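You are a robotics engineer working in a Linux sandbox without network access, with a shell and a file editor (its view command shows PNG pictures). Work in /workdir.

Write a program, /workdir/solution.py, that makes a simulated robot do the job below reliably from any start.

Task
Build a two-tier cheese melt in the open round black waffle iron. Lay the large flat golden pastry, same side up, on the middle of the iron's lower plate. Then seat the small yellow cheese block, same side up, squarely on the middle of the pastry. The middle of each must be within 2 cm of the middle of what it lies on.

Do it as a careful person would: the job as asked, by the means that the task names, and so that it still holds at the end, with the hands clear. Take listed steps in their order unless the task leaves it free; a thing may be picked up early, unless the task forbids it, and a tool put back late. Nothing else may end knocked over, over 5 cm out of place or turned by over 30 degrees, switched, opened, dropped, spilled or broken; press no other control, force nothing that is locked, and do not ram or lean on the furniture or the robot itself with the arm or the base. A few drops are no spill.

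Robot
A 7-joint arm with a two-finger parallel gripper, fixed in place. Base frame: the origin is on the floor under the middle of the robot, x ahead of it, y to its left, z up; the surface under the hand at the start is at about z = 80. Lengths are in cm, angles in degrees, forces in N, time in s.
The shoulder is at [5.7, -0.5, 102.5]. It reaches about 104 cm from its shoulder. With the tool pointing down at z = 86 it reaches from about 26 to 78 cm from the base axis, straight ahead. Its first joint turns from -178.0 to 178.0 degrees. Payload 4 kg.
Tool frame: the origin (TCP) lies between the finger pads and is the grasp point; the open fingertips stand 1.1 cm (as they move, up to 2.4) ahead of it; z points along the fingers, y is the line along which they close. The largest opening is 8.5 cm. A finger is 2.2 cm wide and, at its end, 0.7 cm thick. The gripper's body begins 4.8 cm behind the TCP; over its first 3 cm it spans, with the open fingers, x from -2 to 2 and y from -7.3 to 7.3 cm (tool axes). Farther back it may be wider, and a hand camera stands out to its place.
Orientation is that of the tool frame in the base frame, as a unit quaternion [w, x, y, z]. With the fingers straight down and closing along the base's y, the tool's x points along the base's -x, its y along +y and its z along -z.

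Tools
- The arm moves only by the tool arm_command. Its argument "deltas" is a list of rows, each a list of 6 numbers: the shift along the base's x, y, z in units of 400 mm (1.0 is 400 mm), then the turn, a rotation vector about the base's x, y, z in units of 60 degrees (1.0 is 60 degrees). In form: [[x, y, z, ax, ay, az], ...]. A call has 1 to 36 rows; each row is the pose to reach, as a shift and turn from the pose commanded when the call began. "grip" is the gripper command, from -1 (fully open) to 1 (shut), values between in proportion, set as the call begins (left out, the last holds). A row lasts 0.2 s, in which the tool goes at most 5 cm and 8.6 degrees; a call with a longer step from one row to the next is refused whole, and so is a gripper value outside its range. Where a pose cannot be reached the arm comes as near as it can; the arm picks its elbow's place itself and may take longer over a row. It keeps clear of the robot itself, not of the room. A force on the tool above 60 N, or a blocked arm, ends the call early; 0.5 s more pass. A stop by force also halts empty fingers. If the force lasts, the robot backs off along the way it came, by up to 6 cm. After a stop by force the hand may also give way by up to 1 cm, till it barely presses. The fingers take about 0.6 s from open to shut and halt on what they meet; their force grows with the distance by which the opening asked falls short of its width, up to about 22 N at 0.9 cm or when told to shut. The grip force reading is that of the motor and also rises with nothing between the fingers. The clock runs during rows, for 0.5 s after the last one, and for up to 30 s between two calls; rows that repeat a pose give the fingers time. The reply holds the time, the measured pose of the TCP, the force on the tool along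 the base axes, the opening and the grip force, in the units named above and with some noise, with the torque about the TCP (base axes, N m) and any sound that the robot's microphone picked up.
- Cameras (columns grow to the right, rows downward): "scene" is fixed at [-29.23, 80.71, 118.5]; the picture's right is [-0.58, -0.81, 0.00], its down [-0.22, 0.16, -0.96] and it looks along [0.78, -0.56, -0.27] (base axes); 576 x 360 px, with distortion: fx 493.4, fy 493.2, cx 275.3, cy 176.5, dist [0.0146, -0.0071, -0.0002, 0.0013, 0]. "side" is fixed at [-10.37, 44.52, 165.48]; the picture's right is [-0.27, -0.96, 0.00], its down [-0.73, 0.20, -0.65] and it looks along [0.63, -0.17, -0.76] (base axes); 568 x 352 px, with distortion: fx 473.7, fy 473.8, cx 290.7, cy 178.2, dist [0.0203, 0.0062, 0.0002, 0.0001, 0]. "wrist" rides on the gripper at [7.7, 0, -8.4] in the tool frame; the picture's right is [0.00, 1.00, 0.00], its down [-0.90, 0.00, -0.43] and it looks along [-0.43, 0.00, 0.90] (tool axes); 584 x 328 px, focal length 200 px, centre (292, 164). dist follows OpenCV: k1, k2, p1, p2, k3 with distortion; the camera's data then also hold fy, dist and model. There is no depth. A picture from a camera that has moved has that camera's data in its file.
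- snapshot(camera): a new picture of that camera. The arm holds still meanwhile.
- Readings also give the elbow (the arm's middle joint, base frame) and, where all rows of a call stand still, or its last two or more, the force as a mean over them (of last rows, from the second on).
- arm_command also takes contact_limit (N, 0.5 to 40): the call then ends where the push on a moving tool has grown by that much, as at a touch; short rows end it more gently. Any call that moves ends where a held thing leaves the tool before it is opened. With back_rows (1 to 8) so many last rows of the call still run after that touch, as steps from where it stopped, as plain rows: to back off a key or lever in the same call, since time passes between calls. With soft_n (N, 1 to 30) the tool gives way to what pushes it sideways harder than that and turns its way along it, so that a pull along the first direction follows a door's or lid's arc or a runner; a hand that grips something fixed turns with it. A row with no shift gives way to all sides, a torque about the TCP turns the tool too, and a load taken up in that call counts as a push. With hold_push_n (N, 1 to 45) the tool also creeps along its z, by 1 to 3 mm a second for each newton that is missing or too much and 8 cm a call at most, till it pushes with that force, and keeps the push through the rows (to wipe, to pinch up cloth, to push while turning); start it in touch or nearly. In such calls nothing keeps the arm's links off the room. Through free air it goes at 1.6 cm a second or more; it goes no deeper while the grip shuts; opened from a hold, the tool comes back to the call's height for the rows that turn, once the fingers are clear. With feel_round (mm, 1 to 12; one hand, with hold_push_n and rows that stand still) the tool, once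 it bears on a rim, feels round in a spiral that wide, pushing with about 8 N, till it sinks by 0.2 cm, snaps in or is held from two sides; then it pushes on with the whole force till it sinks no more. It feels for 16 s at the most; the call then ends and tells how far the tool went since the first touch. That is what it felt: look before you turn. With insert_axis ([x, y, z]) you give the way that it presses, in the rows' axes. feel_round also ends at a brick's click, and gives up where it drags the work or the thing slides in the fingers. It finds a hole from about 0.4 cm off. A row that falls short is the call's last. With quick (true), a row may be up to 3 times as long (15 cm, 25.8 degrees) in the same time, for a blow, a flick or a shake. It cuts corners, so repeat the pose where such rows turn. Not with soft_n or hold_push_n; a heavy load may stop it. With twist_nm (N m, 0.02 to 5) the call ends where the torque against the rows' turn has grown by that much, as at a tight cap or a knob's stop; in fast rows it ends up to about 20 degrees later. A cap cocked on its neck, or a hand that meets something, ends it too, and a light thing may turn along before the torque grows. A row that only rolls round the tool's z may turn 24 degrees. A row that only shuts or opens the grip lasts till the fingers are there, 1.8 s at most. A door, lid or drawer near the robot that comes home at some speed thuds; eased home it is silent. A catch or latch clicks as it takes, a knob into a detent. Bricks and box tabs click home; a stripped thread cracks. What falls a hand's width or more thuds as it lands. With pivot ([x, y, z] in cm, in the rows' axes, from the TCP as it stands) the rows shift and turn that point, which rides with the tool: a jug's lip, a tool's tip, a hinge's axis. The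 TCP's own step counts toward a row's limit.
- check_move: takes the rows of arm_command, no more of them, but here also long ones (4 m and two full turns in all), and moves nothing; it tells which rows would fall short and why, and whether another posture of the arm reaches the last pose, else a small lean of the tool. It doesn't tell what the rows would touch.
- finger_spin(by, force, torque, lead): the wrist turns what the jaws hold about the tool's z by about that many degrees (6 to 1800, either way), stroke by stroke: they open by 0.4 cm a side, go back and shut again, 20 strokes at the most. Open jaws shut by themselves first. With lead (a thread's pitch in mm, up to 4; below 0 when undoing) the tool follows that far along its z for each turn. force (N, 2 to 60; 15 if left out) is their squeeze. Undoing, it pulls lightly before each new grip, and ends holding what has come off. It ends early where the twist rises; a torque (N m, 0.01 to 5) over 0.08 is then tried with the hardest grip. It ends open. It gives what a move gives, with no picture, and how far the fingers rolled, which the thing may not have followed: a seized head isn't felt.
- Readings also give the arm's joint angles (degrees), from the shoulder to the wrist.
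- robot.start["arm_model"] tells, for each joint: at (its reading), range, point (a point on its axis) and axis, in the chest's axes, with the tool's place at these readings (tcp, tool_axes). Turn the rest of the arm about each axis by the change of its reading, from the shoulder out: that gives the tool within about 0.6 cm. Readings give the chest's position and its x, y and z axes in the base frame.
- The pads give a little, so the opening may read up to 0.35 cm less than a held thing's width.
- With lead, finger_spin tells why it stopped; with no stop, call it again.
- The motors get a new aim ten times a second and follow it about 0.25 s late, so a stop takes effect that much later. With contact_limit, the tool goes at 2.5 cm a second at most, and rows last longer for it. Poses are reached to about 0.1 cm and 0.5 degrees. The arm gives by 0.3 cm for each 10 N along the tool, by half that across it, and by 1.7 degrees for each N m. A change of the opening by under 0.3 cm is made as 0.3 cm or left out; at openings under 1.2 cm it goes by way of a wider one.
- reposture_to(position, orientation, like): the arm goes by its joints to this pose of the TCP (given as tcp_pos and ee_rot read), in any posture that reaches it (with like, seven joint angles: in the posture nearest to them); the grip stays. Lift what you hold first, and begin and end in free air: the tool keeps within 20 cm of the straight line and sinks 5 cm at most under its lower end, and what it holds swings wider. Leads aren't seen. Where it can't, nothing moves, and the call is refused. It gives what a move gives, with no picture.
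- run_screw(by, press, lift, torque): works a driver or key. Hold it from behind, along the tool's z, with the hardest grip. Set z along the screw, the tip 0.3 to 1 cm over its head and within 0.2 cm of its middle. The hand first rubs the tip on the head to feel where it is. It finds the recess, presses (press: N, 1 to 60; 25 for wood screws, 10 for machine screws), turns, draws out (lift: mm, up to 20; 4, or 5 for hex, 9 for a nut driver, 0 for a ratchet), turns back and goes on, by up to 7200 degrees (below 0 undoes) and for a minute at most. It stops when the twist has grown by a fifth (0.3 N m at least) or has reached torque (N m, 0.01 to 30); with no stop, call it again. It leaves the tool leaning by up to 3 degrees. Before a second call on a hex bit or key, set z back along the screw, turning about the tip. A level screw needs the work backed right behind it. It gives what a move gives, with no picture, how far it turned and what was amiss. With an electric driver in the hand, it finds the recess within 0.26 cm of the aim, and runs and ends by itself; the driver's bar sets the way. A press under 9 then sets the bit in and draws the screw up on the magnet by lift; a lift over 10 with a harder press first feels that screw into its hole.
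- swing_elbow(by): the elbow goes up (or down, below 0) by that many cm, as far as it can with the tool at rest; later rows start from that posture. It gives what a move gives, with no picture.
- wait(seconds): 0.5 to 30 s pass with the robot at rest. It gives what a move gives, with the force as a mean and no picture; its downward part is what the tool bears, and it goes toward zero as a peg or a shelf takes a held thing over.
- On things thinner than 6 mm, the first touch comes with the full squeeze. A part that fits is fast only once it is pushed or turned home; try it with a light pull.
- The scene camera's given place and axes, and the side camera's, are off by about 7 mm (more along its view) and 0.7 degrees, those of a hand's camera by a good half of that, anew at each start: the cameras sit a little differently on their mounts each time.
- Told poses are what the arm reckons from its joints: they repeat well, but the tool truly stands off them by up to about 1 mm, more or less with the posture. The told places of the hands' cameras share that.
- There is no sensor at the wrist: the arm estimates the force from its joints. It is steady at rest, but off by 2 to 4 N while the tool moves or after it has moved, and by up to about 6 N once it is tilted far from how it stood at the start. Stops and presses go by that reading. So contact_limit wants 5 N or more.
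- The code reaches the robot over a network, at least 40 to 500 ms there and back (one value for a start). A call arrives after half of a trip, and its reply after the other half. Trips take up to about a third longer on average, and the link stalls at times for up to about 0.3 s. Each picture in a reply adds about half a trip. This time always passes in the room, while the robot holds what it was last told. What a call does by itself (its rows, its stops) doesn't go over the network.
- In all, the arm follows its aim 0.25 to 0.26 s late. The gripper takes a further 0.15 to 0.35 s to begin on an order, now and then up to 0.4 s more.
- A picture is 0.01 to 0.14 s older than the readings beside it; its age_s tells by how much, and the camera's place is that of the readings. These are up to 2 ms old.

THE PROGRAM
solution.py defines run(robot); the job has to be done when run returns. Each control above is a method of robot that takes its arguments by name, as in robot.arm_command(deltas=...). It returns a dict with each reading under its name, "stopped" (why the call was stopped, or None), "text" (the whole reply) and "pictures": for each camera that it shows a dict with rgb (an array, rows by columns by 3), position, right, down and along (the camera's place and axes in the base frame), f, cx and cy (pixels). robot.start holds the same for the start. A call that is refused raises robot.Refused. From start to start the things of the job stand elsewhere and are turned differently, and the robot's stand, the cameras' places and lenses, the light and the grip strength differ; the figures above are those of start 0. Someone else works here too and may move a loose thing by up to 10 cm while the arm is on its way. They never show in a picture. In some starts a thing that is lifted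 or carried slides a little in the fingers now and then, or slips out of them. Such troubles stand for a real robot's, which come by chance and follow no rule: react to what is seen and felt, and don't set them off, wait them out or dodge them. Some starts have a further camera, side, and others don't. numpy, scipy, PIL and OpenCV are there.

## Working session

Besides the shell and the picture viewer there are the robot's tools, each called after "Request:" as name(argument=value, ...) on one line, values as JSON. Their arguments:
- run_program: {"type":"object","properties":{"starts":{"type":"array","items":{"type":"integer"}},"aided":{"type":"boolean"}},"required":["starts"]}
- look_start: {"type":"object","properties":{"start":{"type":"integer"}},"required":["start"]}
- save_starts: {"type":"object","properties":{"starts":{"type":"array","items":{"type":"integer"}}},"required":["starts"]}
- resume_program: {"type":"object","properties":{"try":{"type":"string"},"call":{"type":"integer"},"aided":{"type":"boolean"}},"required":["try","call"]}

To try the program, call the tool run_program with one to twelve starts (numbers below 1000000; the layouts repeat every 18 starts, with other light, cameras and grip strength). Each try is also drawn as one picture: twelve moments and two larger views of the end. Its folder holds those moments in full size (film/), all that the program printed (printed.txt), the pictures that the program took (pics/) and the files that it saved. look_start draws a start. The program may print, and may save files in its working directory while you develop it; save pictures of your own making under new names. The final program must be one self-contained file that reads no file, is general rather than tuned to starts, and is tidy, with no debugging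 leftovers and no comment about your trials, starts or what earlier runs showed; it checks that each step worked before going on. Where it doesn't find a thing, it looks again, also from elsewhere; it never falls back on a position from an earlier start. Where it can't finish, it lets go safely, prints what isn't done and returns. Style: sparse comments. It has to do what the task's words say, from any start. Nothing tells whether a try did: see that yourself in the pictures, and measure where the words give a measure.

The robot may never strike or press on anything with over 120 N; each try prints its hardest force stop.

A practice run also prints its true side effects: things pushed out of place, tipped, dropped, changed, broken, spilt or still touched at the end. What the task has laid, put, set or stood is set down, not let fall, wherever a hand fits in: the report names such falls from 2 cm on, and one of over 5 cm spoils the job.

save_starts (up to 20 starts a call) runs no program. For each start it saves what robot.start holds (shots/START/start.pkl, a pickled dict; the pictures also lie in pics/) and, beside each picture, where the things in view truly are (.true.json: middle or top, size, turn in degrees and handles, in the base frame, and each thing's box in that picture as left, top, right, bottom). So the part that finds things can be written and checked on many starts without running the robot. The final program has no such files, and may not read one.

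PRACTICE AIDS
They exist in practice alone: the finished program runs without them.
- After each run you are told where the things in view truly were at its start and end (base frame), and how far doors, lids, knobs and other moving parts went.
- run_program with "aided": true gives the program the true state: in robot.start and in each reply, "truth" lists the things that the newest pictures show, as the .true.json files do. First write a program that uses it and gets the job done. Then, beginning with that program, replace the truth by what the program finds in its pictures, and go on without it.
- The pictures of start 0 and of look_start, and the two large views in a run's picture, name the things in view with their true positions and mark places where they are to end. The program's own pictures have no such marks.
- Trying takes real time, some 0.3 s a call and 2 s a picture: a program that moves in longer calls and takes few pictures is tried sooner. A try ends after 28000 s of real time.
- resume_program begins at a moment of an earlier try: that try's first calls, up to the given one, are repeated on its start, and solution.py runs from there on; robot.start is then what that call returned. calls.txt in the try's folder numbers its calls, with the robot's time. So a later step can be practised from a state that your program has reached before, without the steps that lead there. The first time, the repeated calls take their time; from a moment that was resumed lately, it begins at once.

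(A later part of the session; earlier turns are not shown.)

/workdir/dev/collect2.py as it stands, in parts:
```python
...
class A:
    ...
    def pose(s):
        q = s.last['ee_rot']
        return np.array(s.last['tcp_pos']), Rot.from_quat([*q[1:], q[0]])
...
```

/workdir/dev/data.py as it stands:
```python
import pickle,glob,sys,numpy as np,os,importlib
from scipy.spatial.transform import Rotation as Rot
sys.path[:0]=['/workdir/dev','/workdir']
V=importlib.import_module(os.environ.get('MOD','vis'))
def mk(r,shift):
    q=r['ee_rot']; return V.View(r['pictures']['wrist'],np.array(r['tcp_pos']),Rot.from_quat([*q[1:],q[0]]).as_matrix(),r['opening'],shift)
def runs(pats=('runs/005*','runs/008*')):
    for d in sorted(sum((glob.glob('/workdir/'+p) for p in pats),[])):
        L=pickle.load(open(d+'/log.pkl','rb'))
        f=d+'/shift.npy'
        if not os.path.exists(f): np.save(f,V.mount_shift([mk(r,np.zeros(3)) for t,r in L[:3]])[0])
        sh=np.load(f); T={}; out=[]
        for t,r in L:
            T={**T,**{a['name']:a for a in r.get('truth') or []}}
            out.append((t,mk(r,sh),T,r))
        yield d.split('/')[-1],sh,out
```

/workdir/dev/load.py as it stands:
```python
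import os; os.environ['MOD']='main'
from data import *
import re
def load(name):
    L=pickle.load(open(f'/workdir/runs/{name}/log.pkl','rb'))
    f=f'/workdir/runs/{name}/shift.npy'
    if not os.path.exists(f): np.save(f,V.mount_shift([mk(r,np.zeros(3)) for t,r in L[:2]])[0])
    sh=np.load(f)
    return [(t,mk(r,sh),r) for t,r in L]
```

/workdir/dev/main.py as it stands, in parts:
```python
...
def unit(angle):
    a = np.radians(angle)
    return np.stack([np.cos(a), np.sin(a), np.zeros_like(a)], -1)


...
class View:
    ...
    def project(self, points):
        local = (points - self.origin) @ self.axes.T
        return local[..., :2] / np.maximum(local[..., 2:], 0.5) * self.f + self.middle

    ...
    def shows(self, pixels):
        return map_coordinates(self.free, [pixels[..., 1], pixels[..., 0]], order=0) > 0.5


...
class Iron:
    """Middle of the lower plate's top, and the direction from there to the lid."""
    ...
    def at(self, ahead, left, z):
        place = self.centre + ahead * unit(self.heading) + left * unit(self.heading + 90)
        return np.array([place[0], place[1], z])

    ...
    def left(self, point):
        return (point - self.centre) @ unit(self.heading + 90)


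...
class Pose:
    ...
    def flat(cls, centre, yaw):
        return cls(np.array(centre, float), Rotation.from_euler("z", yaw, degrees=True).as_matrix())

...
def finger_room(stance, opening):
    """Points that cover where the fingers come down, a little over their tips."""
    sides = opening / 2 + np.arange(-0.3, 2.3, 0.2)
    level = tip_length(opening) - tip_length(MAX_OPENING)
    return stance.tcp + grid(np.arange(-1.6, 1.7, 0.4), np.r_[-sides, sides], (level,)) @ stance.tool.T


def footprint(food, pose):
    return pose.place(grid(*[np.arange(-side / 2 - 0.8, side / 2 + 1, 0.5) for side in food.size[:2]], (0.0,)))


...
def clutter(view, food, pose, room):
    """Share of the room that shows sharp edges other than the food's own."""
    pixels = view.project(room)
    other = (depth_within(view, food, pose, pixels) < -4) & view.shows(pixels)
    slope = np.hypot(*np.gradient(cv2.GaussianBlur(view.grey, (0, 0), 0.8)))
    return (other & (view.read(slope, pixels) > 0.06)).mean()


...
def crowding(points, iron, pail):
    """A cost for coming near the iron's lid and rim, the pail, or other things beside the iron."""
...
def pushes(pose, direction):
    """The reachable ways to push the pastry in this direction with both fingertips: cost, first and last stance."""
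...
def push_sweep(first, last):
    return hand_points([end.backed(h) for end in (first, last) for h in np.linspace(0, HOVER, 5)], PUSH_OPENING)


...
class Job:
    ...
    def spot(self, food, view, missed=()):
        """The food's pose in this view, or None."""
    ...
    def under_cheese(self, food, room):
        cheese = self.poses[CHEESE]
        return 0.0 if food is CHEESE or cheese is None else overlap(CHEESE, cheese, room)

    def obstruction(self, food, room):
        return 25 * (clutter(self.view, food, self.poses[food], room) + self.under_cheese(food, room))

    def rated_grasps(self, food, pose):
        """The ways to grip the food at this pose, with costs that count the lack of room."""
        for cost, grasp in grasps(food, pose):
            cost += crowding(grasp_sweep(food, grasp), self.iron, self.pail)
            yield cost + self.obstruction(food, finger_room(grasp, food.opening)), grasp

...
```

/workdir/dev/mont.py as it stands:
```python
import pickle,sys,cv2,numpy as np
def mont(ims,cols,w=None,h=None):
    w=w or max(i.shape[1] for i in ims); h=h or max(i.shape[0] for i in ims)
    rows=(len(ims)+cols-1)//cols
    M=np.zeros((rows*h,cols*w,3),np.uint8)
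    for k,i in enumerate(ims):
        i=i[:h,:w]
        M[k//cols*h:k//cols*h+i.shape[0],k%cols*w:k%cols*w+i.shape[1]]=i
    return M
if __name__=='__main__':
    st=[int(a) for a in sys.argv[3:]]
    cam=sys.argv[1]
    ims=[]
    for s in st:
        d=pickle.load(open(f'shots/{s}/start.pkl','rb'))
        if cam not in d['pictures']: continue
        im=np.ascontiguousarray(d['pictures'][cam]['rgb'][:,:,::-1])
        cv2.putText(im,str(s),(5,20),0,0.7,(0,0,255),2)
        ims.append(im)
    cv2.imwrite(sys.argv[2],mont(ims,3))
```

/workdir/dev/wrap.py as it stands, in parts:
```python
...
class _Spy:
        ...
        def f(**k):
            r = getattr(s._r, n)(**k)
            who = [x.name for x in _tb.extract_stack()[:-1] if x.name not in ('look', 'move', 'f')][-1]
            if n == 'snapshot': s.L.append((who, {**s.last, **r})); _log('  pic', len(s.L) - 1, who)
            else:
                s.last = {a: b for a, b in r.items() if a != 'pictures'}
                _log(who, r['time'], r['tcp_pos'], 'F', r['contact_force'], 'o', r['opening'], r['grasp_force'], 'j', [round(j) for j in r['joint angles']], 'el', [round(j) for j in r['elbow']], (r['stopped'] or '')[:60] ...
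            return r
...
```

```bash
cd /workdir && cat > dev/lq.sh <<'E'
#!/bin/bash
awk '/^_stage|^bring/{n=NR} /^grip/&&!n{g=NR} {a[NR]=$0} END{for(i=1;i<=NR;i++) print a[i]}' /workdir/runs/$1/log.txt | awk 'f{print} /^withdraw/&&!f{f=1;print}' | sed -E 's/np.float(64|32)//g; s/stopped in row ([0-9]+): the held thing left.*/LEFT\1/; s/stopped in row ([0-9]+): the force on.*/TOUCH\1/; s/Stance\(tcp=array//g; s/([0-9]\.[0-9])[0-9]+/\1/g; s/ j \[[^]]*\] el \[[^]]*\]//' | grep -v -E '^steady|hemmed_in|check_hold|refine_iron|sees_goal' | awk '/  pic/{p=$2; next} {print (p?"#"p:"") $0; p=""}' | cut -c1-150 | sed -n "${2:-1},${3:-70}p"
E
bash dev/lq.sh 066_start7022 1 75
```

```text
withdraw 39.2 [33.8, 24.3, 99.4] F [0.6, -0.1, -0.4] o 8.4 0.0  
#10    spot pastry [32.9 21.8 81.1 ] yaw 144.9 tilt 0 fit 0.7
travel 41.9 [33.0, 21.8, 98.9] F [-0.1, 0.0, 1.1] o 8.4 0.1  
#11    spot pastry [32.9  22.3 81.1 ] yaw 145.3 tilt 0 fit 0.8
    choose_push (([27.2, 26.2, 83.2 ]), yaw=(-34.7), lean=0), ([34.1, 21.4, 83.2 ]), yaw=(-34.7), lean=0))
grip 44.3 [32.9, 21.8, 99.0] F [0.2, 0.3, 0.5] o 3.0 0.1  
travel 46.0 [27.2, 26.2, 94.1] F [0.0, 0.9, 0.3] o 3.0 0.1  
#12push_clear 51.9 [27.2, 26.3, 84.7] F [0.2, -0.7, 1.3] o 3.0 0.1  
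push_clear 53.5 [27.2, 26.2, 83.1] F [1.7, -2.0, 0.5] o 3.0 0.1  
push_clear 58.6 [34.2, 21.3, 83.2] F [-0.7, 0.7, 0.6] o 3.0 0.0  
push_clear 60.5 [34.1, 21.4, 94.2] F [1.0, 1.0, -0.4] o 3.0 0.1  
travel 62.3 [39.9, 17.4, 98.9] F [0.1, -0.4, 0.8] o 3.0 0.0  
#13    spot pastry [39.2 17.7 81.1 ] yaw 158.7 tilt 0 fit 0.9
    choose_grasp ([39.2, 17.7, 81.9]), yaw=(-21.3), lean=0)
travel 64.3 [39.2, 17.8, 92.9] F [0.4, -0.2, 1.0] o 3.0 0.0  
#14    spot pastry [39.3 17.7 81.1 ] yaw 158.7 tilt 0 fit 0.9
    choose_grasp ([39.3, 17.7, 81.9]), yaw=(-21.3), lean=0)
grip 66.7 [39.2, 17.7, 93.0] F [0.4, -0.6, 1.2] o 8.5 0.0  
descend 70.2 [39.3, 17.7, 86.9] F [-0.7, 0.1, 0.9] o 8.5 0.0  
#15    spot pastry [39.3 17.7 81.1 ] yaw 159.0 tilt 0 fit 0.9
descend 73.0 [39.3, 17.6, 83.8] F [-0.4, -0.9, 3.3] o 8.5 0.4 TOUCH9
descend 74.4 [39.3, 17.7, 83.9] F [-0.2, 0.1, 1.7] o 8.5 0.2 TOUCH3
#16    spot pastry [39.2 17.7 81.1 ] yaw 158.9 tilt 0 fit 0.9
    choose_grasp ([39.2, 17.7, 81.9]), yaw=(-201.0), lean=0)
travel 80.3 [39.2, 17.8, 92.6] F [-0.4, 0.4, 0.4] o 8.5 0.1  
travel 81.9 [39.2, 17.7, 93.0] F [-0.6, 0.0, 1.4] o 8.5 0.1  
#17    spot pastry [39.4 17.6 81.1 ] yaw -21.6 tilt 0 fit 0.9
    choose_grasp ([39.4, 17.6, 81.9]), yaw=(-201.5), lean=0)
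grip 83.7 [39.2, 17.7, 92.9] F [-0.8, 0.1, 1.6] o 8.5 0.1  
descend 87.2 [39.3, 17.5, 86.9] F [0.5, 0.7, -0.4] o 8.5 0.1  
#18    spot pastry [39.4 17.6 81.1 ] yaw -21.8 tilt 0 fit 0.9
descend 90.0 [39.4, 17.6, 83.8] F [0.9, -1.0, 1.3] o 8.5 0.6 TOUCH8
descend 91.4 [39.4, 17.6, 83.8] F [0.5, -0.8, 1.0] o 8.5 0.0 TOUCH3
#19    spot pastry [39.5 17.6 81.1 ] yaw -21.1 tilt 0 fit 0.8
travel 97.4 [39.5, 17.6, 97.0] F [0.8, -0.5, 1.4] o 8.5 0.0  
travel 99.5 [39.5, 17.6, 98.9] F [0.3, -1.4, 0.5] o 8.5 0.0  
#20    spot pastry [39.3 17.7 81.1 ] yaw -21.5 tilt 0 fit 0.9
    choose_push (([41.1, 22.3, 83.2 ]), yaw=(-111.5), lean=0), ([38.0, 14.5, 83.2 ]), yaw=(-111.5), lean=0))
grip 102.0 [39.5, 17.6, 98.9] F [0.2, -1.3, 0.5] o 3.0 0.0  
travel 105.9 [41.1, 22.4, 94.2] F [1.0, -0.2, 0.7] o 3.0 0.1  
#21push_clear 111.8 [41.1, 22.3, 84.7] F [1.2, 0.0, 1.1] o 3.0 0.1  
push_clear 113.4 [41.1, 22.3, 83.2] F [0.2, -0.4, 0.6] o 3.0 0.1  
push_clear 118.3 [38.0, 14.6, 83.2] F [0.4, -0.5, 1.2] o 3.0 0.0  
push_clear 120.2 [38.0, 14.5, 94.2] F [2.1, 0.6, -0.2] o 3.0 0.0  
travel 124.1 [36.2, 9.9, 98.9] F [0.1, -0.4, -1.5] o 3.0 0.1  
#22    spot pastry [36.4 10.3 81.1 ] yaw 159.4 tilt 0 fit 0.9
    choose_grasp ([36.4, 10.3, 81.9]), yaw=(-20.5), lean=0)
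travel 126.0 [36.5, 10.3, 92.9] F [-0.1, 1.5, 2.3] o 3.0 0.0  
#23    spot pastry [36.4 10.3 81.1 ] yaw 160.4 tilt 0 fit 0.9
    choose_grasp ([36.4, 10.3, 81.9]), yaw=(-19.5), lean=0)
grip 128.6 [36.5, 10.3, 92.9] F [0.3, 1.4, 1.6] o 8.5 0.0  
descend 132.0 [36.4, 10.2, 86.9] F [0.5, 0.0, -0.2] o 8.5 0.1  
#24    spot pastry [36.4 10.3 81.1 ] yaw 160.8 tilt 0 fit 0.9
descend 134.8 [36.4, 10.3, 83.8] F [0.2, 0.8, 2.0] o 8.5 0.5 TOUCH8
descend 136.1 [36.5, 10.2, 83.8] F [1.2, 0.3, 1.1] o 8.5 0.9 TOUCH3
#25    spot pastry [36.4 10.3 81.1 ] yaw 160.5 tilt 0 fit 0.9
    choose_grasp ([36.4, 10.3, 81.9]), yaw=(-199.5), lean=0)
travel 142.1 [36.4, 10.3, 92.6] F [0.7, -0.8, -1.2] o 8.5 0.0  
travel 143.6 [36.4, 10.3, 92.9] F [1.2, -0.1, 0.4] o 8.5 0.1  
#26    spot pastry [36.6 10.1 81.1 ] yaw 160.8 tilt 0 fit 0.9
    choose_grasp ([36.6, 10.1, 81.9]), yaw=(-199.2), lean=0)
grip 145.4 [36.4, 10.3, 92.9] F [1.1, -0.2, 0.6] o 8.5 0.1  
descend 148.9 [36.6, 10.1, 86.9] F [0.5, -0.1, -0.8] o 8.5 0.0  
#27    spot pastry [36.7  10.1 81.1 ] yaw 161.3 tilt 0 fit 0.9
descend 152.1 [36.7, 10.1, 81.9] F [0.9, 0.6, -0.4] o 8.5 0.1  
#28    spot pastry [36.8 10.1 81.1 ] yaw 159.6 tilt 0 fit 0.8
grip 154.3 [36.7, 10.1, 82.0] F [1.1, 0.8, 0.3] o 6.5 0.9  
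grip 156.0 [36.7, 10.1, 82.0] F [0.8, 0.4, 1.3] o 6.1 2.7  
carry 159.6 [36.7, 10.1, 83.5] F [1.0, 0.3, -2.2] o 6.1 2.9  
    spot_held [36.4 10.2 82.0] yaw 160.4 tilt 7 fit 0.9
carry 160.9 [36.7, 10.1, 84.2] F [-0.4, -1.0, -1.1] o 6.1 2.5  
    spot_held [36.5 10.2 82.8] yaw 160.9 tilt 6 fit 0.9
carry 162.4 [36.6, 10.1, 87.9] F [-1.1, 0.4, -1.7] o 6.1 2.3  
    spot_held [36.4 10.2  86.4] yaw 160.8 tilt 5 fit 0.9
carry 168.3 [40.6, 23.9, 87.8] F [0.3, 0.4, -1.0] o 6.1 2.1  
```

View /workdir/runs/066_start7022/film.png

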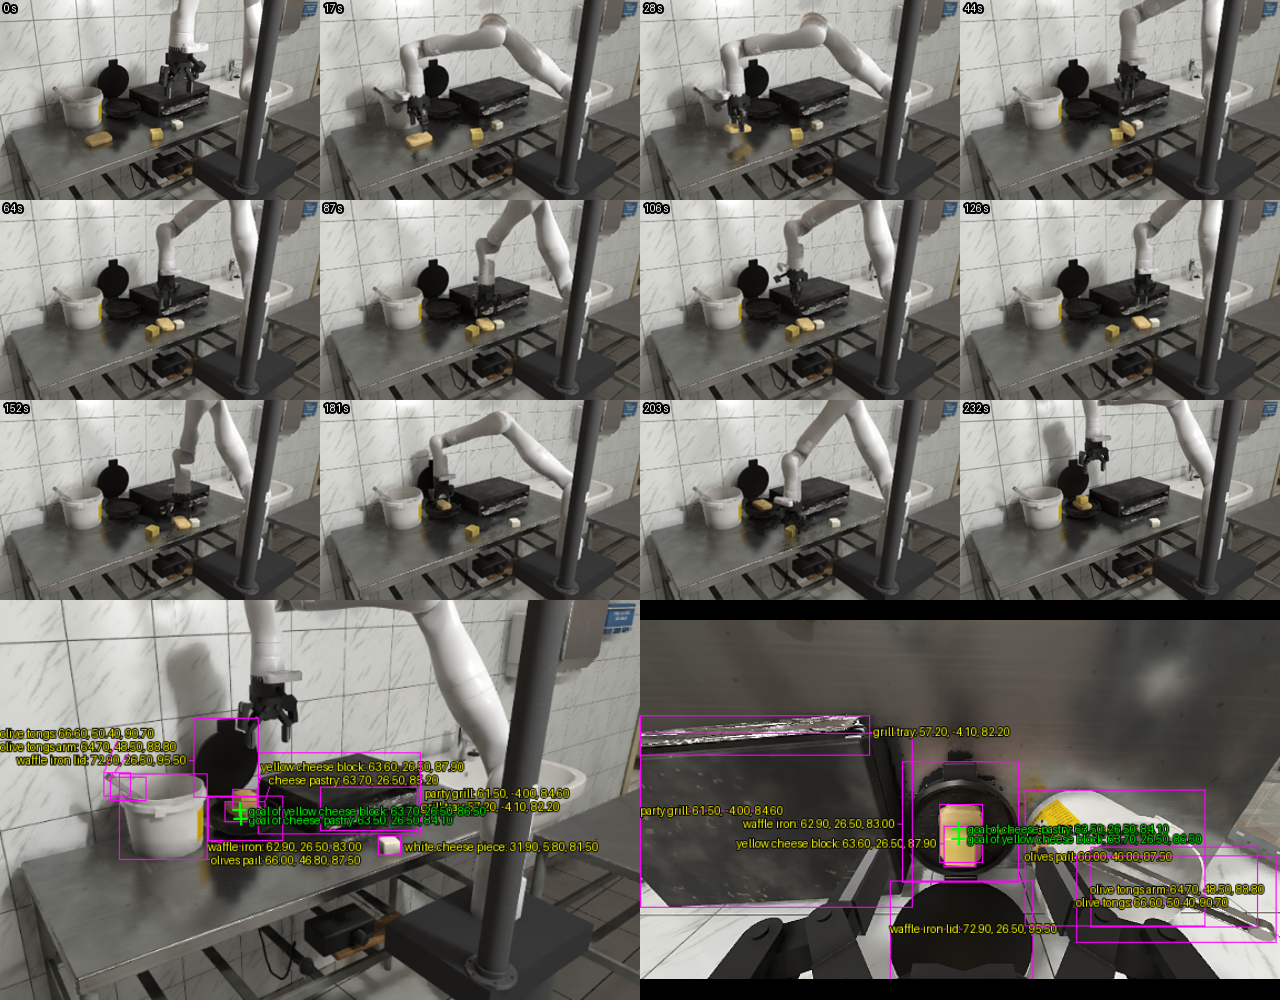

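```bash
cd /workdir/dev && cat > ev_push2.py <<'E'
from load import *
from mont import mont
import cv2,re
np.set_printoptions(precision=1,suppress=True,linewidth=200)
def jobat(name,k,cheese,iron):
    t,v,r=load(name)[k]
    j=V.Job.__new__(V.Job); j.iron=V.Iron(np.array([*iron,84.1]),0); j.pail=j.iron.at(2.5,20.3,80); j.poses={V.PASTRY:None,V.CHEESE:cheese}; j.view=v
    j.spot(V.PASTRY,v); return j,r
if __name__=='__main__':
    ims=[]
    for k in (11,20):
        j,r=jobat('066_start7022',k,V.Pose.flat([32.9,27.9,81.75],-115),(63.5,26.5)); pose=j.poses[V.PASTRY]; v=j.view
        im=np.ascontiguousarray(r['pictures']['wrist']['rgb'][...,::-1])
        slope=np.hypot(*np.gradient(cv2.GaussianBlur(v.grey,(0,0),0.8))); im2=im.copy(); im2[slope>0.06]=(0,0,255); ims+=[im,im2]
        print(k,pose.centre,pose.yaw,pose.tilt)
        for d in pose.yaw+np.arange(0,360,90):
            place=pose.centre+8*V.unit(d); after=V.Pose.flat([*place[:2],81.1],pose.yaw); fp=V.footprint(V.PASTRY,after)
            print(round(d),place,'grasp',round(min(c for c,_ in j.rated_grasps(V.PASTRY,after)),1),'clut',round(V.clutter(v,V.PASTRY,pose,fp),3),'cheese',round(j.under_cheese(V.PASTRY,fp),3),'shown',round(v.shows(v.project(fp)).mean(),2),
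              [(round(f.yaw),f.lean,round(c+V.crowding(V.push_sweep(f,l),j.iron,j.pail)+j.obstruction(V.PASTRY,V.finger_room(f,3)),1)) for c,f,l in V.pushes(pose,d)])
    cv2.imwrite('a.png',mont(ims,2))
E
python ev_push2.py; cd ..; bash dev/lq.sh 066_start7023 1 110 | grep -v "^grip"
```

```text
11 [32.9 22.4 81.1] 145.26962155163523 0.0015822383740806828
145 [26.3 26.9 81.1] grasp 0.5 clut 0.089 cheese 0.076 shown 1.0 [(-215, 0, np.float64(5.7)), (-215, -30, np.float64(4.4)), (-215, 30, np.float64(5.8)), (-35, 0, np.float64(5.7)), (-35, -30, np.float64(5.8)), (-35, 30, np.float64(3.1))]
235 [28.3 15.8 81.1] grasp 2.5 clut 0.202 cheese 0.0 shown 1.0 [(-125, 0, np.float64(13.6)), (-125, -30, np.float64(12.6)), (-305, 0, np.float64(38.4)), (-305, 30, np.float64(37.5))]
325 [39.5 17.8 81.1] grasp 3.2 clut 0.156 cheese 0.0 shown 1.0 [(-35, 0, np.float64(3.3)), (-35, -30, np.float64(3.9)), (-35, 30, np.float64(5.4)), (-215, 0, np.float64(3.3)), (-215, -30, np.float64(5.4)), (-215, 30, np.float64(3.9))]
415 [37.5 28.9 81.1] grasp 4.0 clut 0.093 cheese 0.149 shown 1.0 [(-305, 0, np.float64(28.0)), (-305, 30, np.float64(29.2)), (-125, 0, np.float64(3.2)), (-125, -30, np.float64(4.4))]
20 [39.3 17.8 81.1] 158.49057108847597 0.001582021602194883
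158 [31.9 20.7 81.1] grasp 9.0 clut 0.053 cheese 0.0 shown 1.0 [(-202, 0, np.float64(7.8)), (-202, -30, np.float64(19.8)), (-202, 30, np.float64(7.5)), (-22, 0, np.float64(7.8)), (-22, -30, np.float64(7.5)), (-22, 30, np.float64(18.2))]
248 [36.4 10.3 81.1] grasp 0.2 clut 0.073 cheese 0.0 shown 1.0 [(-112, 0, np.float64(0.1)), (-112, -30, np.float64(1.6)), (-112, 30, np.float64(1.0)), (-292, 0, np.float64(16.6)), (-292, -30, np.float64(17.5)), (-292, 30, np.float64(18.0))]
338 [46.8 14.8 81.1] grasp 9.0 clut 0.349 cheese 0.0 shown 1.0 [(-22, 0, np.float64(0.0)), (-22, -30, np.float64(1.0)), (-22, 30, np.float64(1.7)), (-202, 0, np.float64(0.0)), (-202, -30, np.float64(3.3)), (-202, 30, np.float64(1.0))]
428 [42.3 25.2 81.1] grasp 0.0 clut 0.093 cheese 0.0 shown 1.0 [(-292, 0, np.float64(16.6)), (-292, -30, np.float64(17.5)), (-292, 30, np.float64(17.6)), (-112, 0, np.float64(0.1)), (-112, -30, np.float64(1.1)), (-112, 30, np.float64(1.0))]
withdraw 57.9 [34.1, 42.0, 100.0] F [-0.1, 1.1, -0.5] o 8.5 0.0  
#11    spot pastry [33.4 42.9 81.1 ] yaw 124.5 tilt 0 fit 0.8
    choose_grasp ([33.4, 42.9, 81.9]), yaw=(-55.5), lean=0)
travel 59.2 [33.4, 42.9, 92.9] F [-1.4, 0.2, -1.2] o 8.5 0.0  
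#12    spot pastry [33.1  42.9 83.6] yaw 122.8 tilt 29 fit 0.8
travel 61.7 [33.1, 43.0, 99.0] F [0.8, 1.6, -0.7] o 8.5 0.0  
#13    spot pastry [34.1 43.1 81.1 ] yaw 129.4 tilt 0 fit 0.8
    choose_push (([39.5, 36.5, 83.4]), yaw=(-50.5), lean=30), ([34.2, 43.0, 83.4]), yaw=(-50.5), lean=30))
    choose_grasp ([34.1, 43.1, 81.9]), yaw=(-50.5), lean=0)
descend 68.8 [34.0, 43.1, 87.4] F [-0.4, 0.3, -0.5] o 8.5 0.1  
descend 69.8 [34.1, 43.0, 86.9] F [0.4, 0.7, -1.4] o 8.5 0.1  
#14    spot pastry [33.2 42.9 83.3 ] yaw 122.9 tilt 23 fit 0.8
descend 72.8 [33.3, 42.9, 84.1] F [-0.3, -0.6, -1.1] o 8.5 0.0  
#15    spot pastry [33.2 43.0 83.2] yaw 124.1 tilt 26 fit 0.8
carry 79.8 [33.3, 42.8, 85.5] F [0.5, -0.1, -1.8] o 6.0 1.4 LEFT2
    spot_held [33.1  43.0 84.4 ] yaw -55.1 tilt 18 fit 0.9
carry 81.1 [33.3, 42.9, 86.8] F [0.1, 0.4, -0.5] o 6.0 0.1  
    spot_held [32.8  43.0 83.7] yaw -57.6 tilt 15 fit 0.9
withdraw 86.9 [33.2, 42.9, 97.8] F [-0.9, 0.1, -0.1] o 8.5 0.0  
#18    spot pastry [32.9  43.1 83.2] yaw 123.4 tilt 0 fit 0.8
    choose_grasp ([32.9 , 43.1, 84.1 ]), yaw=(-56.5), lean=0)
travel 88.0 [32.9, 43.1, 95.0] F [0.3, 0.2, 0.5] o 8.5 0.0  
#19    spot pastry [32.8 42.9 83.2] yaw 122.7 tilt 0 fit 0.8
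    choose_grasp ([32.8, 42.9, 84.1 ]), yaw=(-57.2), lean=0)
descend 92.7 [32.8, 42.8, 89.0] F [0.0, 0.1, -0.5] o 8.5 0.0  
#20    spot pastry [32.6 42.9 83.4] yaw 123.0 tilt 27 fit 0.8
descend 95.7 [32.6, 42.9, 84.2] F [-0.3, 0.6, 0.0] o 8.5 0.0  
#21    spot pastry [32.6 43.0 83.2] yaw 124.2 tilt 28 fit 0.8
carry 119.2 [32.5, 42.9, 85.7] F [0.1, 1.9, -0.4] o 6.1 0.0  
    spot_held [32.3 42.9 83.5] yaw -59.2 tilt 18 fit 0.9
withdraw 125.0 [32.5, 42.9, 96.7] F [-0.1, 0.4, -2.5] o 8.5 0.0  
#23    spot pastry [32.3 42.8 83.2] yaw 119.9 tilt 0 fit 0.8
    choose_grasp ([32.3, 42.8, 84.1]), yaw=(-60.1), lean=0)
travel 126.2 [32.3, 42.8, 95.0] F [0.0, 0.3, -0.6] o 8.5 0.1  
#24    spot pastry [32.3 42.8  83.2] yaw 119.5 tilt 0 fit 0.8
    choose_grasp ([32.3, 42.8 , 84.1]), yaw=(-60.4), lean=0)
descend 130.9 [32.3, 42.8, 89.1] F [-0.4, 0.2, -0.4] o 8.5 0.0  
#25    spot pastry [32.1 42.7 83.1] yaw 119.4 tilt 27 fit 0.8
descend 134.0 [32.1, 42.7, 83.9] F [0.4, 0.1, -1.1] o 8.5 0.0  
#26    spot pastry [32.1 42.8 83.0] yaw 120.1 tilt 28 fit 0.8
carry 140.7 [32.2, 42.7, 85.5] F [-0.3, 0.3, -2.7] o 6.0 0.0  
    spot_held [31.9 42.7 83.4] yaw -63.1 tilt 15 fit 0.8
carry 141.6 [32.1, 42.7, 85.9] F [0.3, 0.4, -1.5] o 6.0 0.1 LEFT1
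    spot_held [31.8  42.8 83.6] yaw -63.1 tilt 14 fit 0.8
withdraw 147.4 [32.1, 42.6, 97.0] F [-1.1, 1.4, -1.3] o 8.5 0.1  
#29    spot pastry [31.9 42.6 83.0] yaw 117.8 tilt 0 fit 0.8
travel 150.1 [31.9, 42.7, 98.9] F [-1.1, -1.4, -1.0] o 8.5 0.1  
#30    spot pastry [32.3 42.7  81.1 ] yaw 120.9 tilt 0 fit 0.8
    choose_push (([36.6, 35.4, 83.4]), yaw=(-59.0), lean=30), ([32.3, 42.6, 83.4]), yaw=(-59.0), lean=30))
    choose_grasp ([32.3, 42.7 , 81.9]), yaw=(-59.0), lean=0)
travel 152.8 [32.3, 42.6, 92.9] F [0.4, 1.5, -0.4] o 8.5 0.0  
#31    spot pastry [32.1 42.5 81.1 ] yaw 116.8 tilt 0 fit 0.7
travel 155.5 [32.2, 42.5, 99.0] F [-0.1, 2.4, -0.7] o 8.5 0.2  
#32    spot pastry [32.3 42.6 81.1 ] yaw 121.7 tilt 0 fit 0.8
    choose_push (([36.8, 35.4, 83.4]), yaw=(-58.2), lean=30), ([32.4, 42.5, 83.4]), yaw=(-58.2), lean=30))
    choose_grasp ([32.3, 42.6, 81.9]), yaw=(-58.2), lean=0)
descend 162.6 [32.3, 42.6, 87.4] F [-1.3, -0.9, 0.1] o 8.5 0.0  
descend 163.6 [32.3, 42.6, 87.0] F [-1.2, 0.5, 0.6] o 8.5 0.1  
#33    spot pastry [31.7 42.6 82.9] yaw 117.3 tilt 26 fit 0.8
descend 166.3 [31.7, 42.6, 83.8] F [-1.2, 1.8, 0.1] o 8.5 0.0  
#34    spot pastry [31.7 42.6 82.8] yaw 118.2 tilt 27 fit 0.8
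carry 173.0 [31.7, 42.6, 85.3] F [-0.8, 1.2, -2.1] o 6.0 2.6  
    spot_held [31.7 42.6 83.9] yaw -59.3 tilt 12 fit 0.9
carry 174.3 [31.7, 42.6, 86.2] F [0.4, 0.8, -2.3] o 6.0 1.8  
    spot_held [31.6 42.6 84.6] yaw -61.8 tilt 15 fit 0.9
carry 175.5 [31.7, 42.6, 90.2] F [0.7, 0.0, -0.8] o 6.0 1.9  
    spot_held [31.6 42.6 88.5] yaw -61.5 tilt 19 fit 0.9
carry 178.1 [36.3, 31.5, 90.8] F [-0.5, 2.0, -1.6] o 6.0 2.0  
    spot_held [36.3 31.4  88.7 ] yaw 4.2 tilt 12 fit 0.8
carry 179.3 [39.3, 31.4, 91.0] F [-1.4, 0.6, -0.9] o 6.0 1.8  
    spot_held [39.2 31.3 89.2] yaw 1.6 tilt 15 fit 0.9
carry 181.7 [53.4, 31.4, 91.1] F [0.7, 2.1, -1.1] o 5.9 0.1 LEFT6
    spot_held [53.5 32.2  88.0] yaw 6.5 tilt 5 fit 0.5
withdraw 188.5 [53.3, 31.4, 100.0] F [-0.7, 0.4, -1.9] o 8.5 0.1  
#41    spot pastry [52.9 31.9 85.2 ] yaw -177.0 tilt 0 fit 0.9
    choose_grasp ([52.9, 31.9, 86.0]), yaw=(2.9), lean=0)
travel 189.6 [52.9, 31.9, 97.0] F [-0.4, 0.2, -0.9] o 8.5 0.0  
#42    spot pastry [52.9 31.9 85.2 ] yaw -177.0 tilt 0 fit 0.9
    choose_grasp ([52.9, 31.9, 86.0]), yaw=(3.0), lean=0)
descend 194.5 [52.9, 31.9, 91.0] F [-0.9, 0.9, 0.0] o 8.5 0.0  
#43    spot pastry [53.0 31.8 85.2 ] yaw -176.5 tilt 0 fit 0.9
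descend 197.7 [53.0, 31.8, 86.1] F [1.0, 2.5, 2.1] o 8.5 0.2 TOUCH10
#44    spot pastry [53.0 31.7 85.2 ] yaw 4.5 tilt 0 fit 0.8
```

View /workdir/dev/a.png

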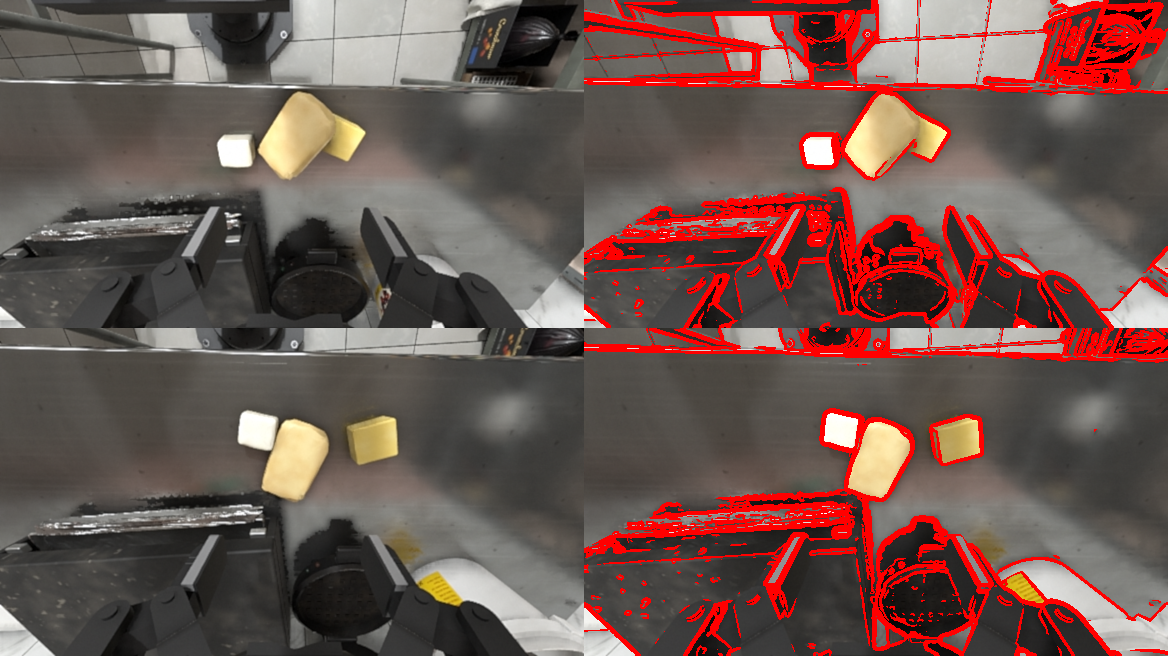

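```bash
cd /workdir; bash dev/lq.sh 066_start7036 1 260 | grep -v -E "^grip|^travel|choose_grasp"
```

```text
withdraw 42.6 [42.7, 13.3, 98.2] F [-0.3, 2.4, -3.6] o 8.5 0.0  
#11    spot pastry None
#12    spot pastry [44.9 10.9 81.1 ] yaw 105.3 tilt 0 fit 0.7
#13    spot pastry [42.6 13.2 85.4] yaw 110.3 tilt 8 fit 0.7
#14    spot pastry [42.5 13.5 85.4] yaw 110.9 tilt 0 fit 0.7
descend 56.5 [42.6, 13.5, 91.3] F [0.5, 2.0, 1.1] o 8.5 0.1  
#15    spot pastry [42.6 13.5 85.4] yaw 111.9 tilt 0 fit 0.7
descend 58.6 [42.5, 13.5, 89.5] F [-1.1, 1.0, -0.6] o 8.4 0.0 TOUCH6
descend 60.6 [42.4, 13.5, 88.5] F [-1.3, 2.4, -0.8] o 8.4 0.1 TOUCH7
#16    spot pastry [42.6 13.6  85.4 ] yaw 111.3 tilt 0 fit 0.7
#17    spot pastry [42.8  13.0 85.4 ] yaw 110.4 tilt 0 fit 0.9
descend 72.7 [42.8, 13.1, 91.2] F [-0.7, 0.9, 1.8] o 8.5 0.0  
#18    spot pastry [42.8 13.1  85.4 ] yaw 110.6 tilt 0 fit 0.9
descend 74.7 [42.9, 13.0, 89.6] F [-1.1, -0.2, -0.4] o 8.5 0.2 TOUCH6
descend 75.8 [42.8, 13.0, 89.6] F [-1.2, 1.1, 1.7] o 8.5 0.0 TOUCH3
#19    spot pastry [42.8  13.0 85.4 ] yaw 111.0 tilt 0 fit 0.8
#20    spot pastry [42.3 13.4 85.4 ] yaw 112.5 tilt 0 fit 0.9
    choose_push (([46.9, 15.3, 83.2 ]), yaw=(-157.4), lean=0), ([39.1, 12.1 , 83.2 ]), yaw=(-157.4), lean=0))
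#21push_clear 97.2 [47.0, 15.2, 91.5] F [-1.3, 3.3, 2.7] o 3.0 0.1 TOUCH9
push_clear 98.4 [47.0, 15.2, 91.5] F [-0.2, 0.8, 0.5] o 3.0 0.0 TOUCH3
push_clear 100.2 [47.0, 15.3, 102.5] F [-0.8, 1.9, -1.9] o 3.0 0.1  
#22    spot pastry [42.3 13.4 85.4 ] yaw 112.5 tilt 0 fit 0.9
#23    spot pastry [42.5 13.6  85.4 ] yaw 112.3 tilt 0 fit 0.8
    choose_push (([44.8,  8.0, 83.4]), yaw=(-247.6), lean=-30), ([41.6, 15.8, 83.4]), yaw=(-247.6), lean=-30))
#24push_clear 120.9 [46.6, 3.5, 91.7] F [-0.4, 1.2, -2.0] o 3.0 0.1 TOUCH5
push_clear 122.2 [46.6, 3.7, 91.7] F [0.6, 2.7, -1.4] o 3.0 0.0 TOUCH3
push_clear 124.0 [48.7, -1.5, 101.1] F [-0.4, 4.3, -1.1] o 3.0 0.1  
#25    spot pastry [42.4 13.2 85.4 ] yaw 111.9 tilt 0 fit 0.8
#26    spot pastry [42.3 13.4 85.4 ] yaw 112.9 tilt 0 fit 0.9
    choose_push (([44.7 ,  7.9, 83.4]), yaw=(-67.1), lean=30), ([41.4, 15.6, 83.4]), yaw=(-67.1), lean=30))
#27push_clear 141.8 [46.3, 3.9, 91.0] F [0.7, 1.9, 1.4] o 3.0 0.2 TOUCH8
push_clear 143.1 [46.4, 3.9, 91.0] F [0.8, 1.2, 1.0] o 3.0 0.1 TOUCH3
push_clear 144.8 [48.5, -1.1, 100.6] F [0.7, 2.1, -1.2] o 3.0 0.3  
#28    spot pastry [42.4 13.2 85.4 ] yaw 112.3 tilt 0 fit 0.9
#29    spot pastry [42.3 13.4 85.4 ] yaw 112.7 tilt 0 fit 0.9
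    choose_push (([46.1, 15.0, 83.4]), yaw=(-157.3), lean=-30), ([38.4 , 11.8 , 83.4]), yaw=(-157.3), lean=-30))
#30    spot pastry None
#31    spot pastry [42.4 13.7 85.4 ] yaw 113.0 tilt 0 fit 0.8
#32    spot pastry [42.3 13.5 85.4 ] yaw 112.5 tilt 0 fit 0.9
    choose_push (([46.1, 15.0, 83.4]), yaw=(-157.4), lean=-30), ([38.3, 11.8, 83.4]), yaw=(-157.4), lean=-30))
#33    spot pastry None
#34    spot pastry [44.7 11.0 81.1 ] yaw 107.3 tilt 0 fit 0.7
#35    spot pastry [42.6 13.4 84.8] yaw 109.0 tilt 6 fit 0.7
#36    spot pastry [42.5 13.4 84.8] yaw 113.0 tilt 0 fit 0.8
    choose_push (([46.6 , 15.2, 83.4]), yaw=(-156.9), lean=-30), ([38.8, 11.9, 83.4]), yaw=(-156.9), lean=-30))
#37    spot pastry None
#38    spot pastry [44.9 10.6 81.1 ] yaw 106.0 tilt 0 fit 0.8
#39    spot pastry [42.1 13.9 85.2] yaw 114.7 tilt 30 fit 0.7
#40    spot pastry [42.3 13.5 85.2] yaw 112.9 tilt 0 fit 0.9
    choose_push (([46.1, 15.1, 83.4]), yaw=(-157.0), lean=-30), ([38.4, 11.8, 83.4]), yaw=(-157.0), lean=-30))
#41    spot pastry None
#42    spot pastry None
#43    spot pastry None
#44    spot pastry None
#45    spot pastry None
#46    spot pastry None
#47    spot pastry None
#48    spot pastry None
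    spot pastry None
untwist 255.8 [33.0, 31.9, 116.0] F [0.8, 3.1, -1.1] o 3.0 0.0  
untwist 257.2 [33.0, 31.9, 116.0] F [0.6, 0.8, -0.8] o 3.0 0.1  
untwist 258.6 [33.0, 31.9, 116.0] F [0.6, 2.2, -0.4] o 3.0 0.0  
untwist 260.1 [33.0, 32.0, 115.9] F [0.0, 1.6, -0.5] o 3.0 0.1  
#49    spot pastry [42.8 13.6 85.2] yaw 107.7 tilt 0 fit 0.8
#50    spot pastry [42.7 13.7  85.2] yaw 116.5 tilt 0 fit 0.8
descend 269.9 [42.8, 13.5, 91.4] F [0.2, 2.1, 0.4] o 8.4 0.1  
#51    spot pastry [42.6 13.5 85.2] yaw 110.9 tilt 0 fit 0.9
descend 272.0 [42.6, 13.3, 89.9] F [0.6, 0.5, 2.3] o 8.4 0.1 TOUCH6
descend 273.2 [42.7, 13.3, 89.9] F [-0.9, 2.1, 0.2] o 8.4 0.5 TOUCH3
#52    spot pastry [42.6 13.5 85.2] yaw 111.4 tilt 0 fit 0.9
#53    spot pastry [42.8 13.2 85.2] yaw 110.4 tilt 0 fit 0.9
descend 286.7 [42.8, 13.4, 91.4] F [-0.5, -0.1, 0.4] o 8.4 0.0  
#54    spot pastry [42.7 13.2 85.2] yaw 109.9 tilt 0 fit 0.9
descend 288.7 [42.7, 13.3, 89.6] F [-0.4, 2.4, -2.8] o 8.4 0.1 TOUCH6
descend 290.3 [42.6, 13.4, 89.1] F [-1.5, 1.3, -0.9] o 8.4 0.0 TOUCH5
#55    spot pastry [42.7 13.2 85.2] yaw 110.5 tilt 0 fit 0.8
#56    spot pastry [42.7 13.3 85.2] yaw 111.2 tilt 0 fit 0.8
descend 296.4 [42.5, 13.6, 91.3] F [-0.3, 0.4, 0.4] o 8.4 0.1  
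#57    spot pastry [42.7 13.2 85.2] yaw 111.8 tilt 0 fit 0.8
descend 299.2 [42.4, 13.7, 86.4] F [0.1, 1.8, 0.0] o 8.4 0.1  
#58    spot pastry [42.8 13.0 85.2] yaw 111.0 tilt 0 fit 0.8
carry 305.7 [42.4, 13.7, 88.0] F [0.8, 1.6, -2.2] o 6.1 2.2  
    spot_held [42.6 13.0 86.1 ] yaw 111.2 tilt 3 fit 0.9
carry 306.7 [42.4, 13.7, 88.4] F [-0.5, 1.5, -3.4] o 6.1 2.6  
    spot_held [42.7 13.1  86.5] yaw 111.2 tilt 4 fit 0.9
carry 307.9 [42.4, 13.7, 92.2] F [0.0, 0.5, -4.3] o 6.1 2.1  
    spot_held [42.6 13.1 90.3] yaw 111.1 tilt 4 fit 0.9
carry 309.0 [41.4, 13.7, 92.2] F [0.2, 1.4, -3.5] o 6.1 2.2  
    spot_held [41.6 13.1 90.3] yaw 111.1 tilt 5 fit 0.9
carry 314.6 [41.1, 26.1, 92.2] F [3.2, 0.1, -1.6] o 6.1 2.3  
    spot_held [41.1 26.7 90.4] yaw -90.0 tilt 5 fit 0.9
carry 315.8 [44.2, 26.1, 90.5] F [0.5, 0.8, -2.3] o 6.1 2.2  
    spot_held [44.1 26.7  88.6] yaw -89.5 tilt 9 fit 0.9
carry 317.8 [57.8, 25.7, 90.6] F [-0.2, 3.6, -2.3] o 6.1 3.0  
    spot_held [58.0 26.1 88.7] yaw -119.2 tilt 2 fit 0.9
carry 319.2 [63.0, 26.2, 90.1] F [2.1, 2.5, -0.6] o 6.1 2.3  
    spot_held [63.3 26.7 88.2 ] yaw -119.8 tilt 4 fit 0.9
set_down 320.2 [63.0, 25.9, 90.2] F [2.3, 4.3, -2.3] o 6.1 2.0  
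set_down 321.8 [63.0, 26.0, 87.7] F [1.2, 2.9, 0.4] o 6.1 2.5  
set_down 325.0 [62.9, 26.0, 86.4] F [2.7, 3.0, -2.3] o 6.2 2.0 LEFT8
withdraw 329.5 [62.9, 25.9, 97.3] F [1.3, 4.2, -2.2] o 8.5 0.1  
untwist 336.9 [40.0, 40.6, 109.9] F [1.3, 3.8, -0.8] o 8.5 0.1  
untwist 341.2 [40.1, 39.8, 111.3] F [3.2, 3.7, -1.6] o 8.5 0.1  
untwist 345.6 [37.4, 36.1, 113.5] F [1.8, 2.2, -1.4] o 8.5 0.0  
untwist 350.0 [33.0, 32.0, 115.9] F [2.1, 0.8, -1.9] o 8.5 0.0  
#67    spot pastry [63.1 26.4 85.2 ] yaw -118.9 tilt 0 fit 0.9
#68    spot cheese block [41.8 16.9 81.7] yaw 128.4 tilt 0 fit 0.9
descend 362.2 [41.8, 16.9, 87.4] F [-0.1, 2.1, 2.4] o 7.0 0.1  
#69    spot cheese block [41.8 16.9 81.7] yaw 124.7 tilt 0 fit 0.9
descend 365.1 [41.8, 16.9, 82.5] F [1.2, 2.8, -1.2] o 7.0 0.0  
#70    spot cheese block [41.8 16.9 81.7] yaw 125.5 tilt 0 fit 0.9
carry 372.2 [41.8, 16.9, 84.0] F [0.3, 0.9, -2.8] o 4.4 25.4  
    spot_held [41.7 16.9 83.2] yaw -54.8 tilt 2 fit 0.9
carry 373.4 [41.8, 16.8, 87.9] F [0.2, 0.4, -3.0] o 4.4 25.1  
    spot_held [41.7 16.8 86.9] yaw -54.6 tilt 1 fit 0.9
carry 374.3 [41.5, 16.9, 87.8] F [0.1, 1.7, -3.1] o 4.4 25.0  
    spot_held [41.4 16.9 86.9 ] yaw -54.9 tilt 1 fit 0.9
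carry 375.9 [41.2, 26.2, 87.8] F [0.3, 1.0, -1.3] o 4.4 25.4  
    spot_held [41.2 26.2 87.0] yaw -28.5 tilt 0 fit 0.9
carry 377.1 [44.4, 26.1, 91.1] F [-0.6, 1.1, -4.0] o 4.4 24.5  
    spot_held [44.4 26.1 90.2] yaw -28.5 tilt 4 fit 0.9
carry 379.2 [58.1, 26.3, 91.0] F [-1.1, 2.0, -1.2] o 4.4 25.3  
    spot_held [57.9 26.4  90.3] yaw -28.5 tilt 1 fit 0.9
carry 380.6 [62.8, 26.6, 91.1] F [-2.1, 2.5, -2.2] o 4.4 25.4  
    spot_held [62.8 26.5 90.1] yaw -33.4 tilt 3 fit 0.9
set_down 381.6 [62.5, 26.6, 91.1] F [0.1, 1.5, -2.2] o 4.4 24.8  
set_down 382.8 [62.6, 26.6, 90.0] F [0.9, 2.3, -0.9] o 4.4 25.2  
set_down 385.3 [62.4, 26.7, 88.8] F [3.7, 1.5, -0.9] o 4.4 24.4  
withdraw 388.7 [62.5, 26.6, 99.8] F [0.5, 0.7, -1.7] o 7.0 0.0  
#78    spot pastry [63.1 26.4 85.2 ] yaw 60.8 tilt 0 fit 0.9
    spot cheese block [62.4 26.7 87.9] yaw -32.2 tilt 0 fit 0.9
```

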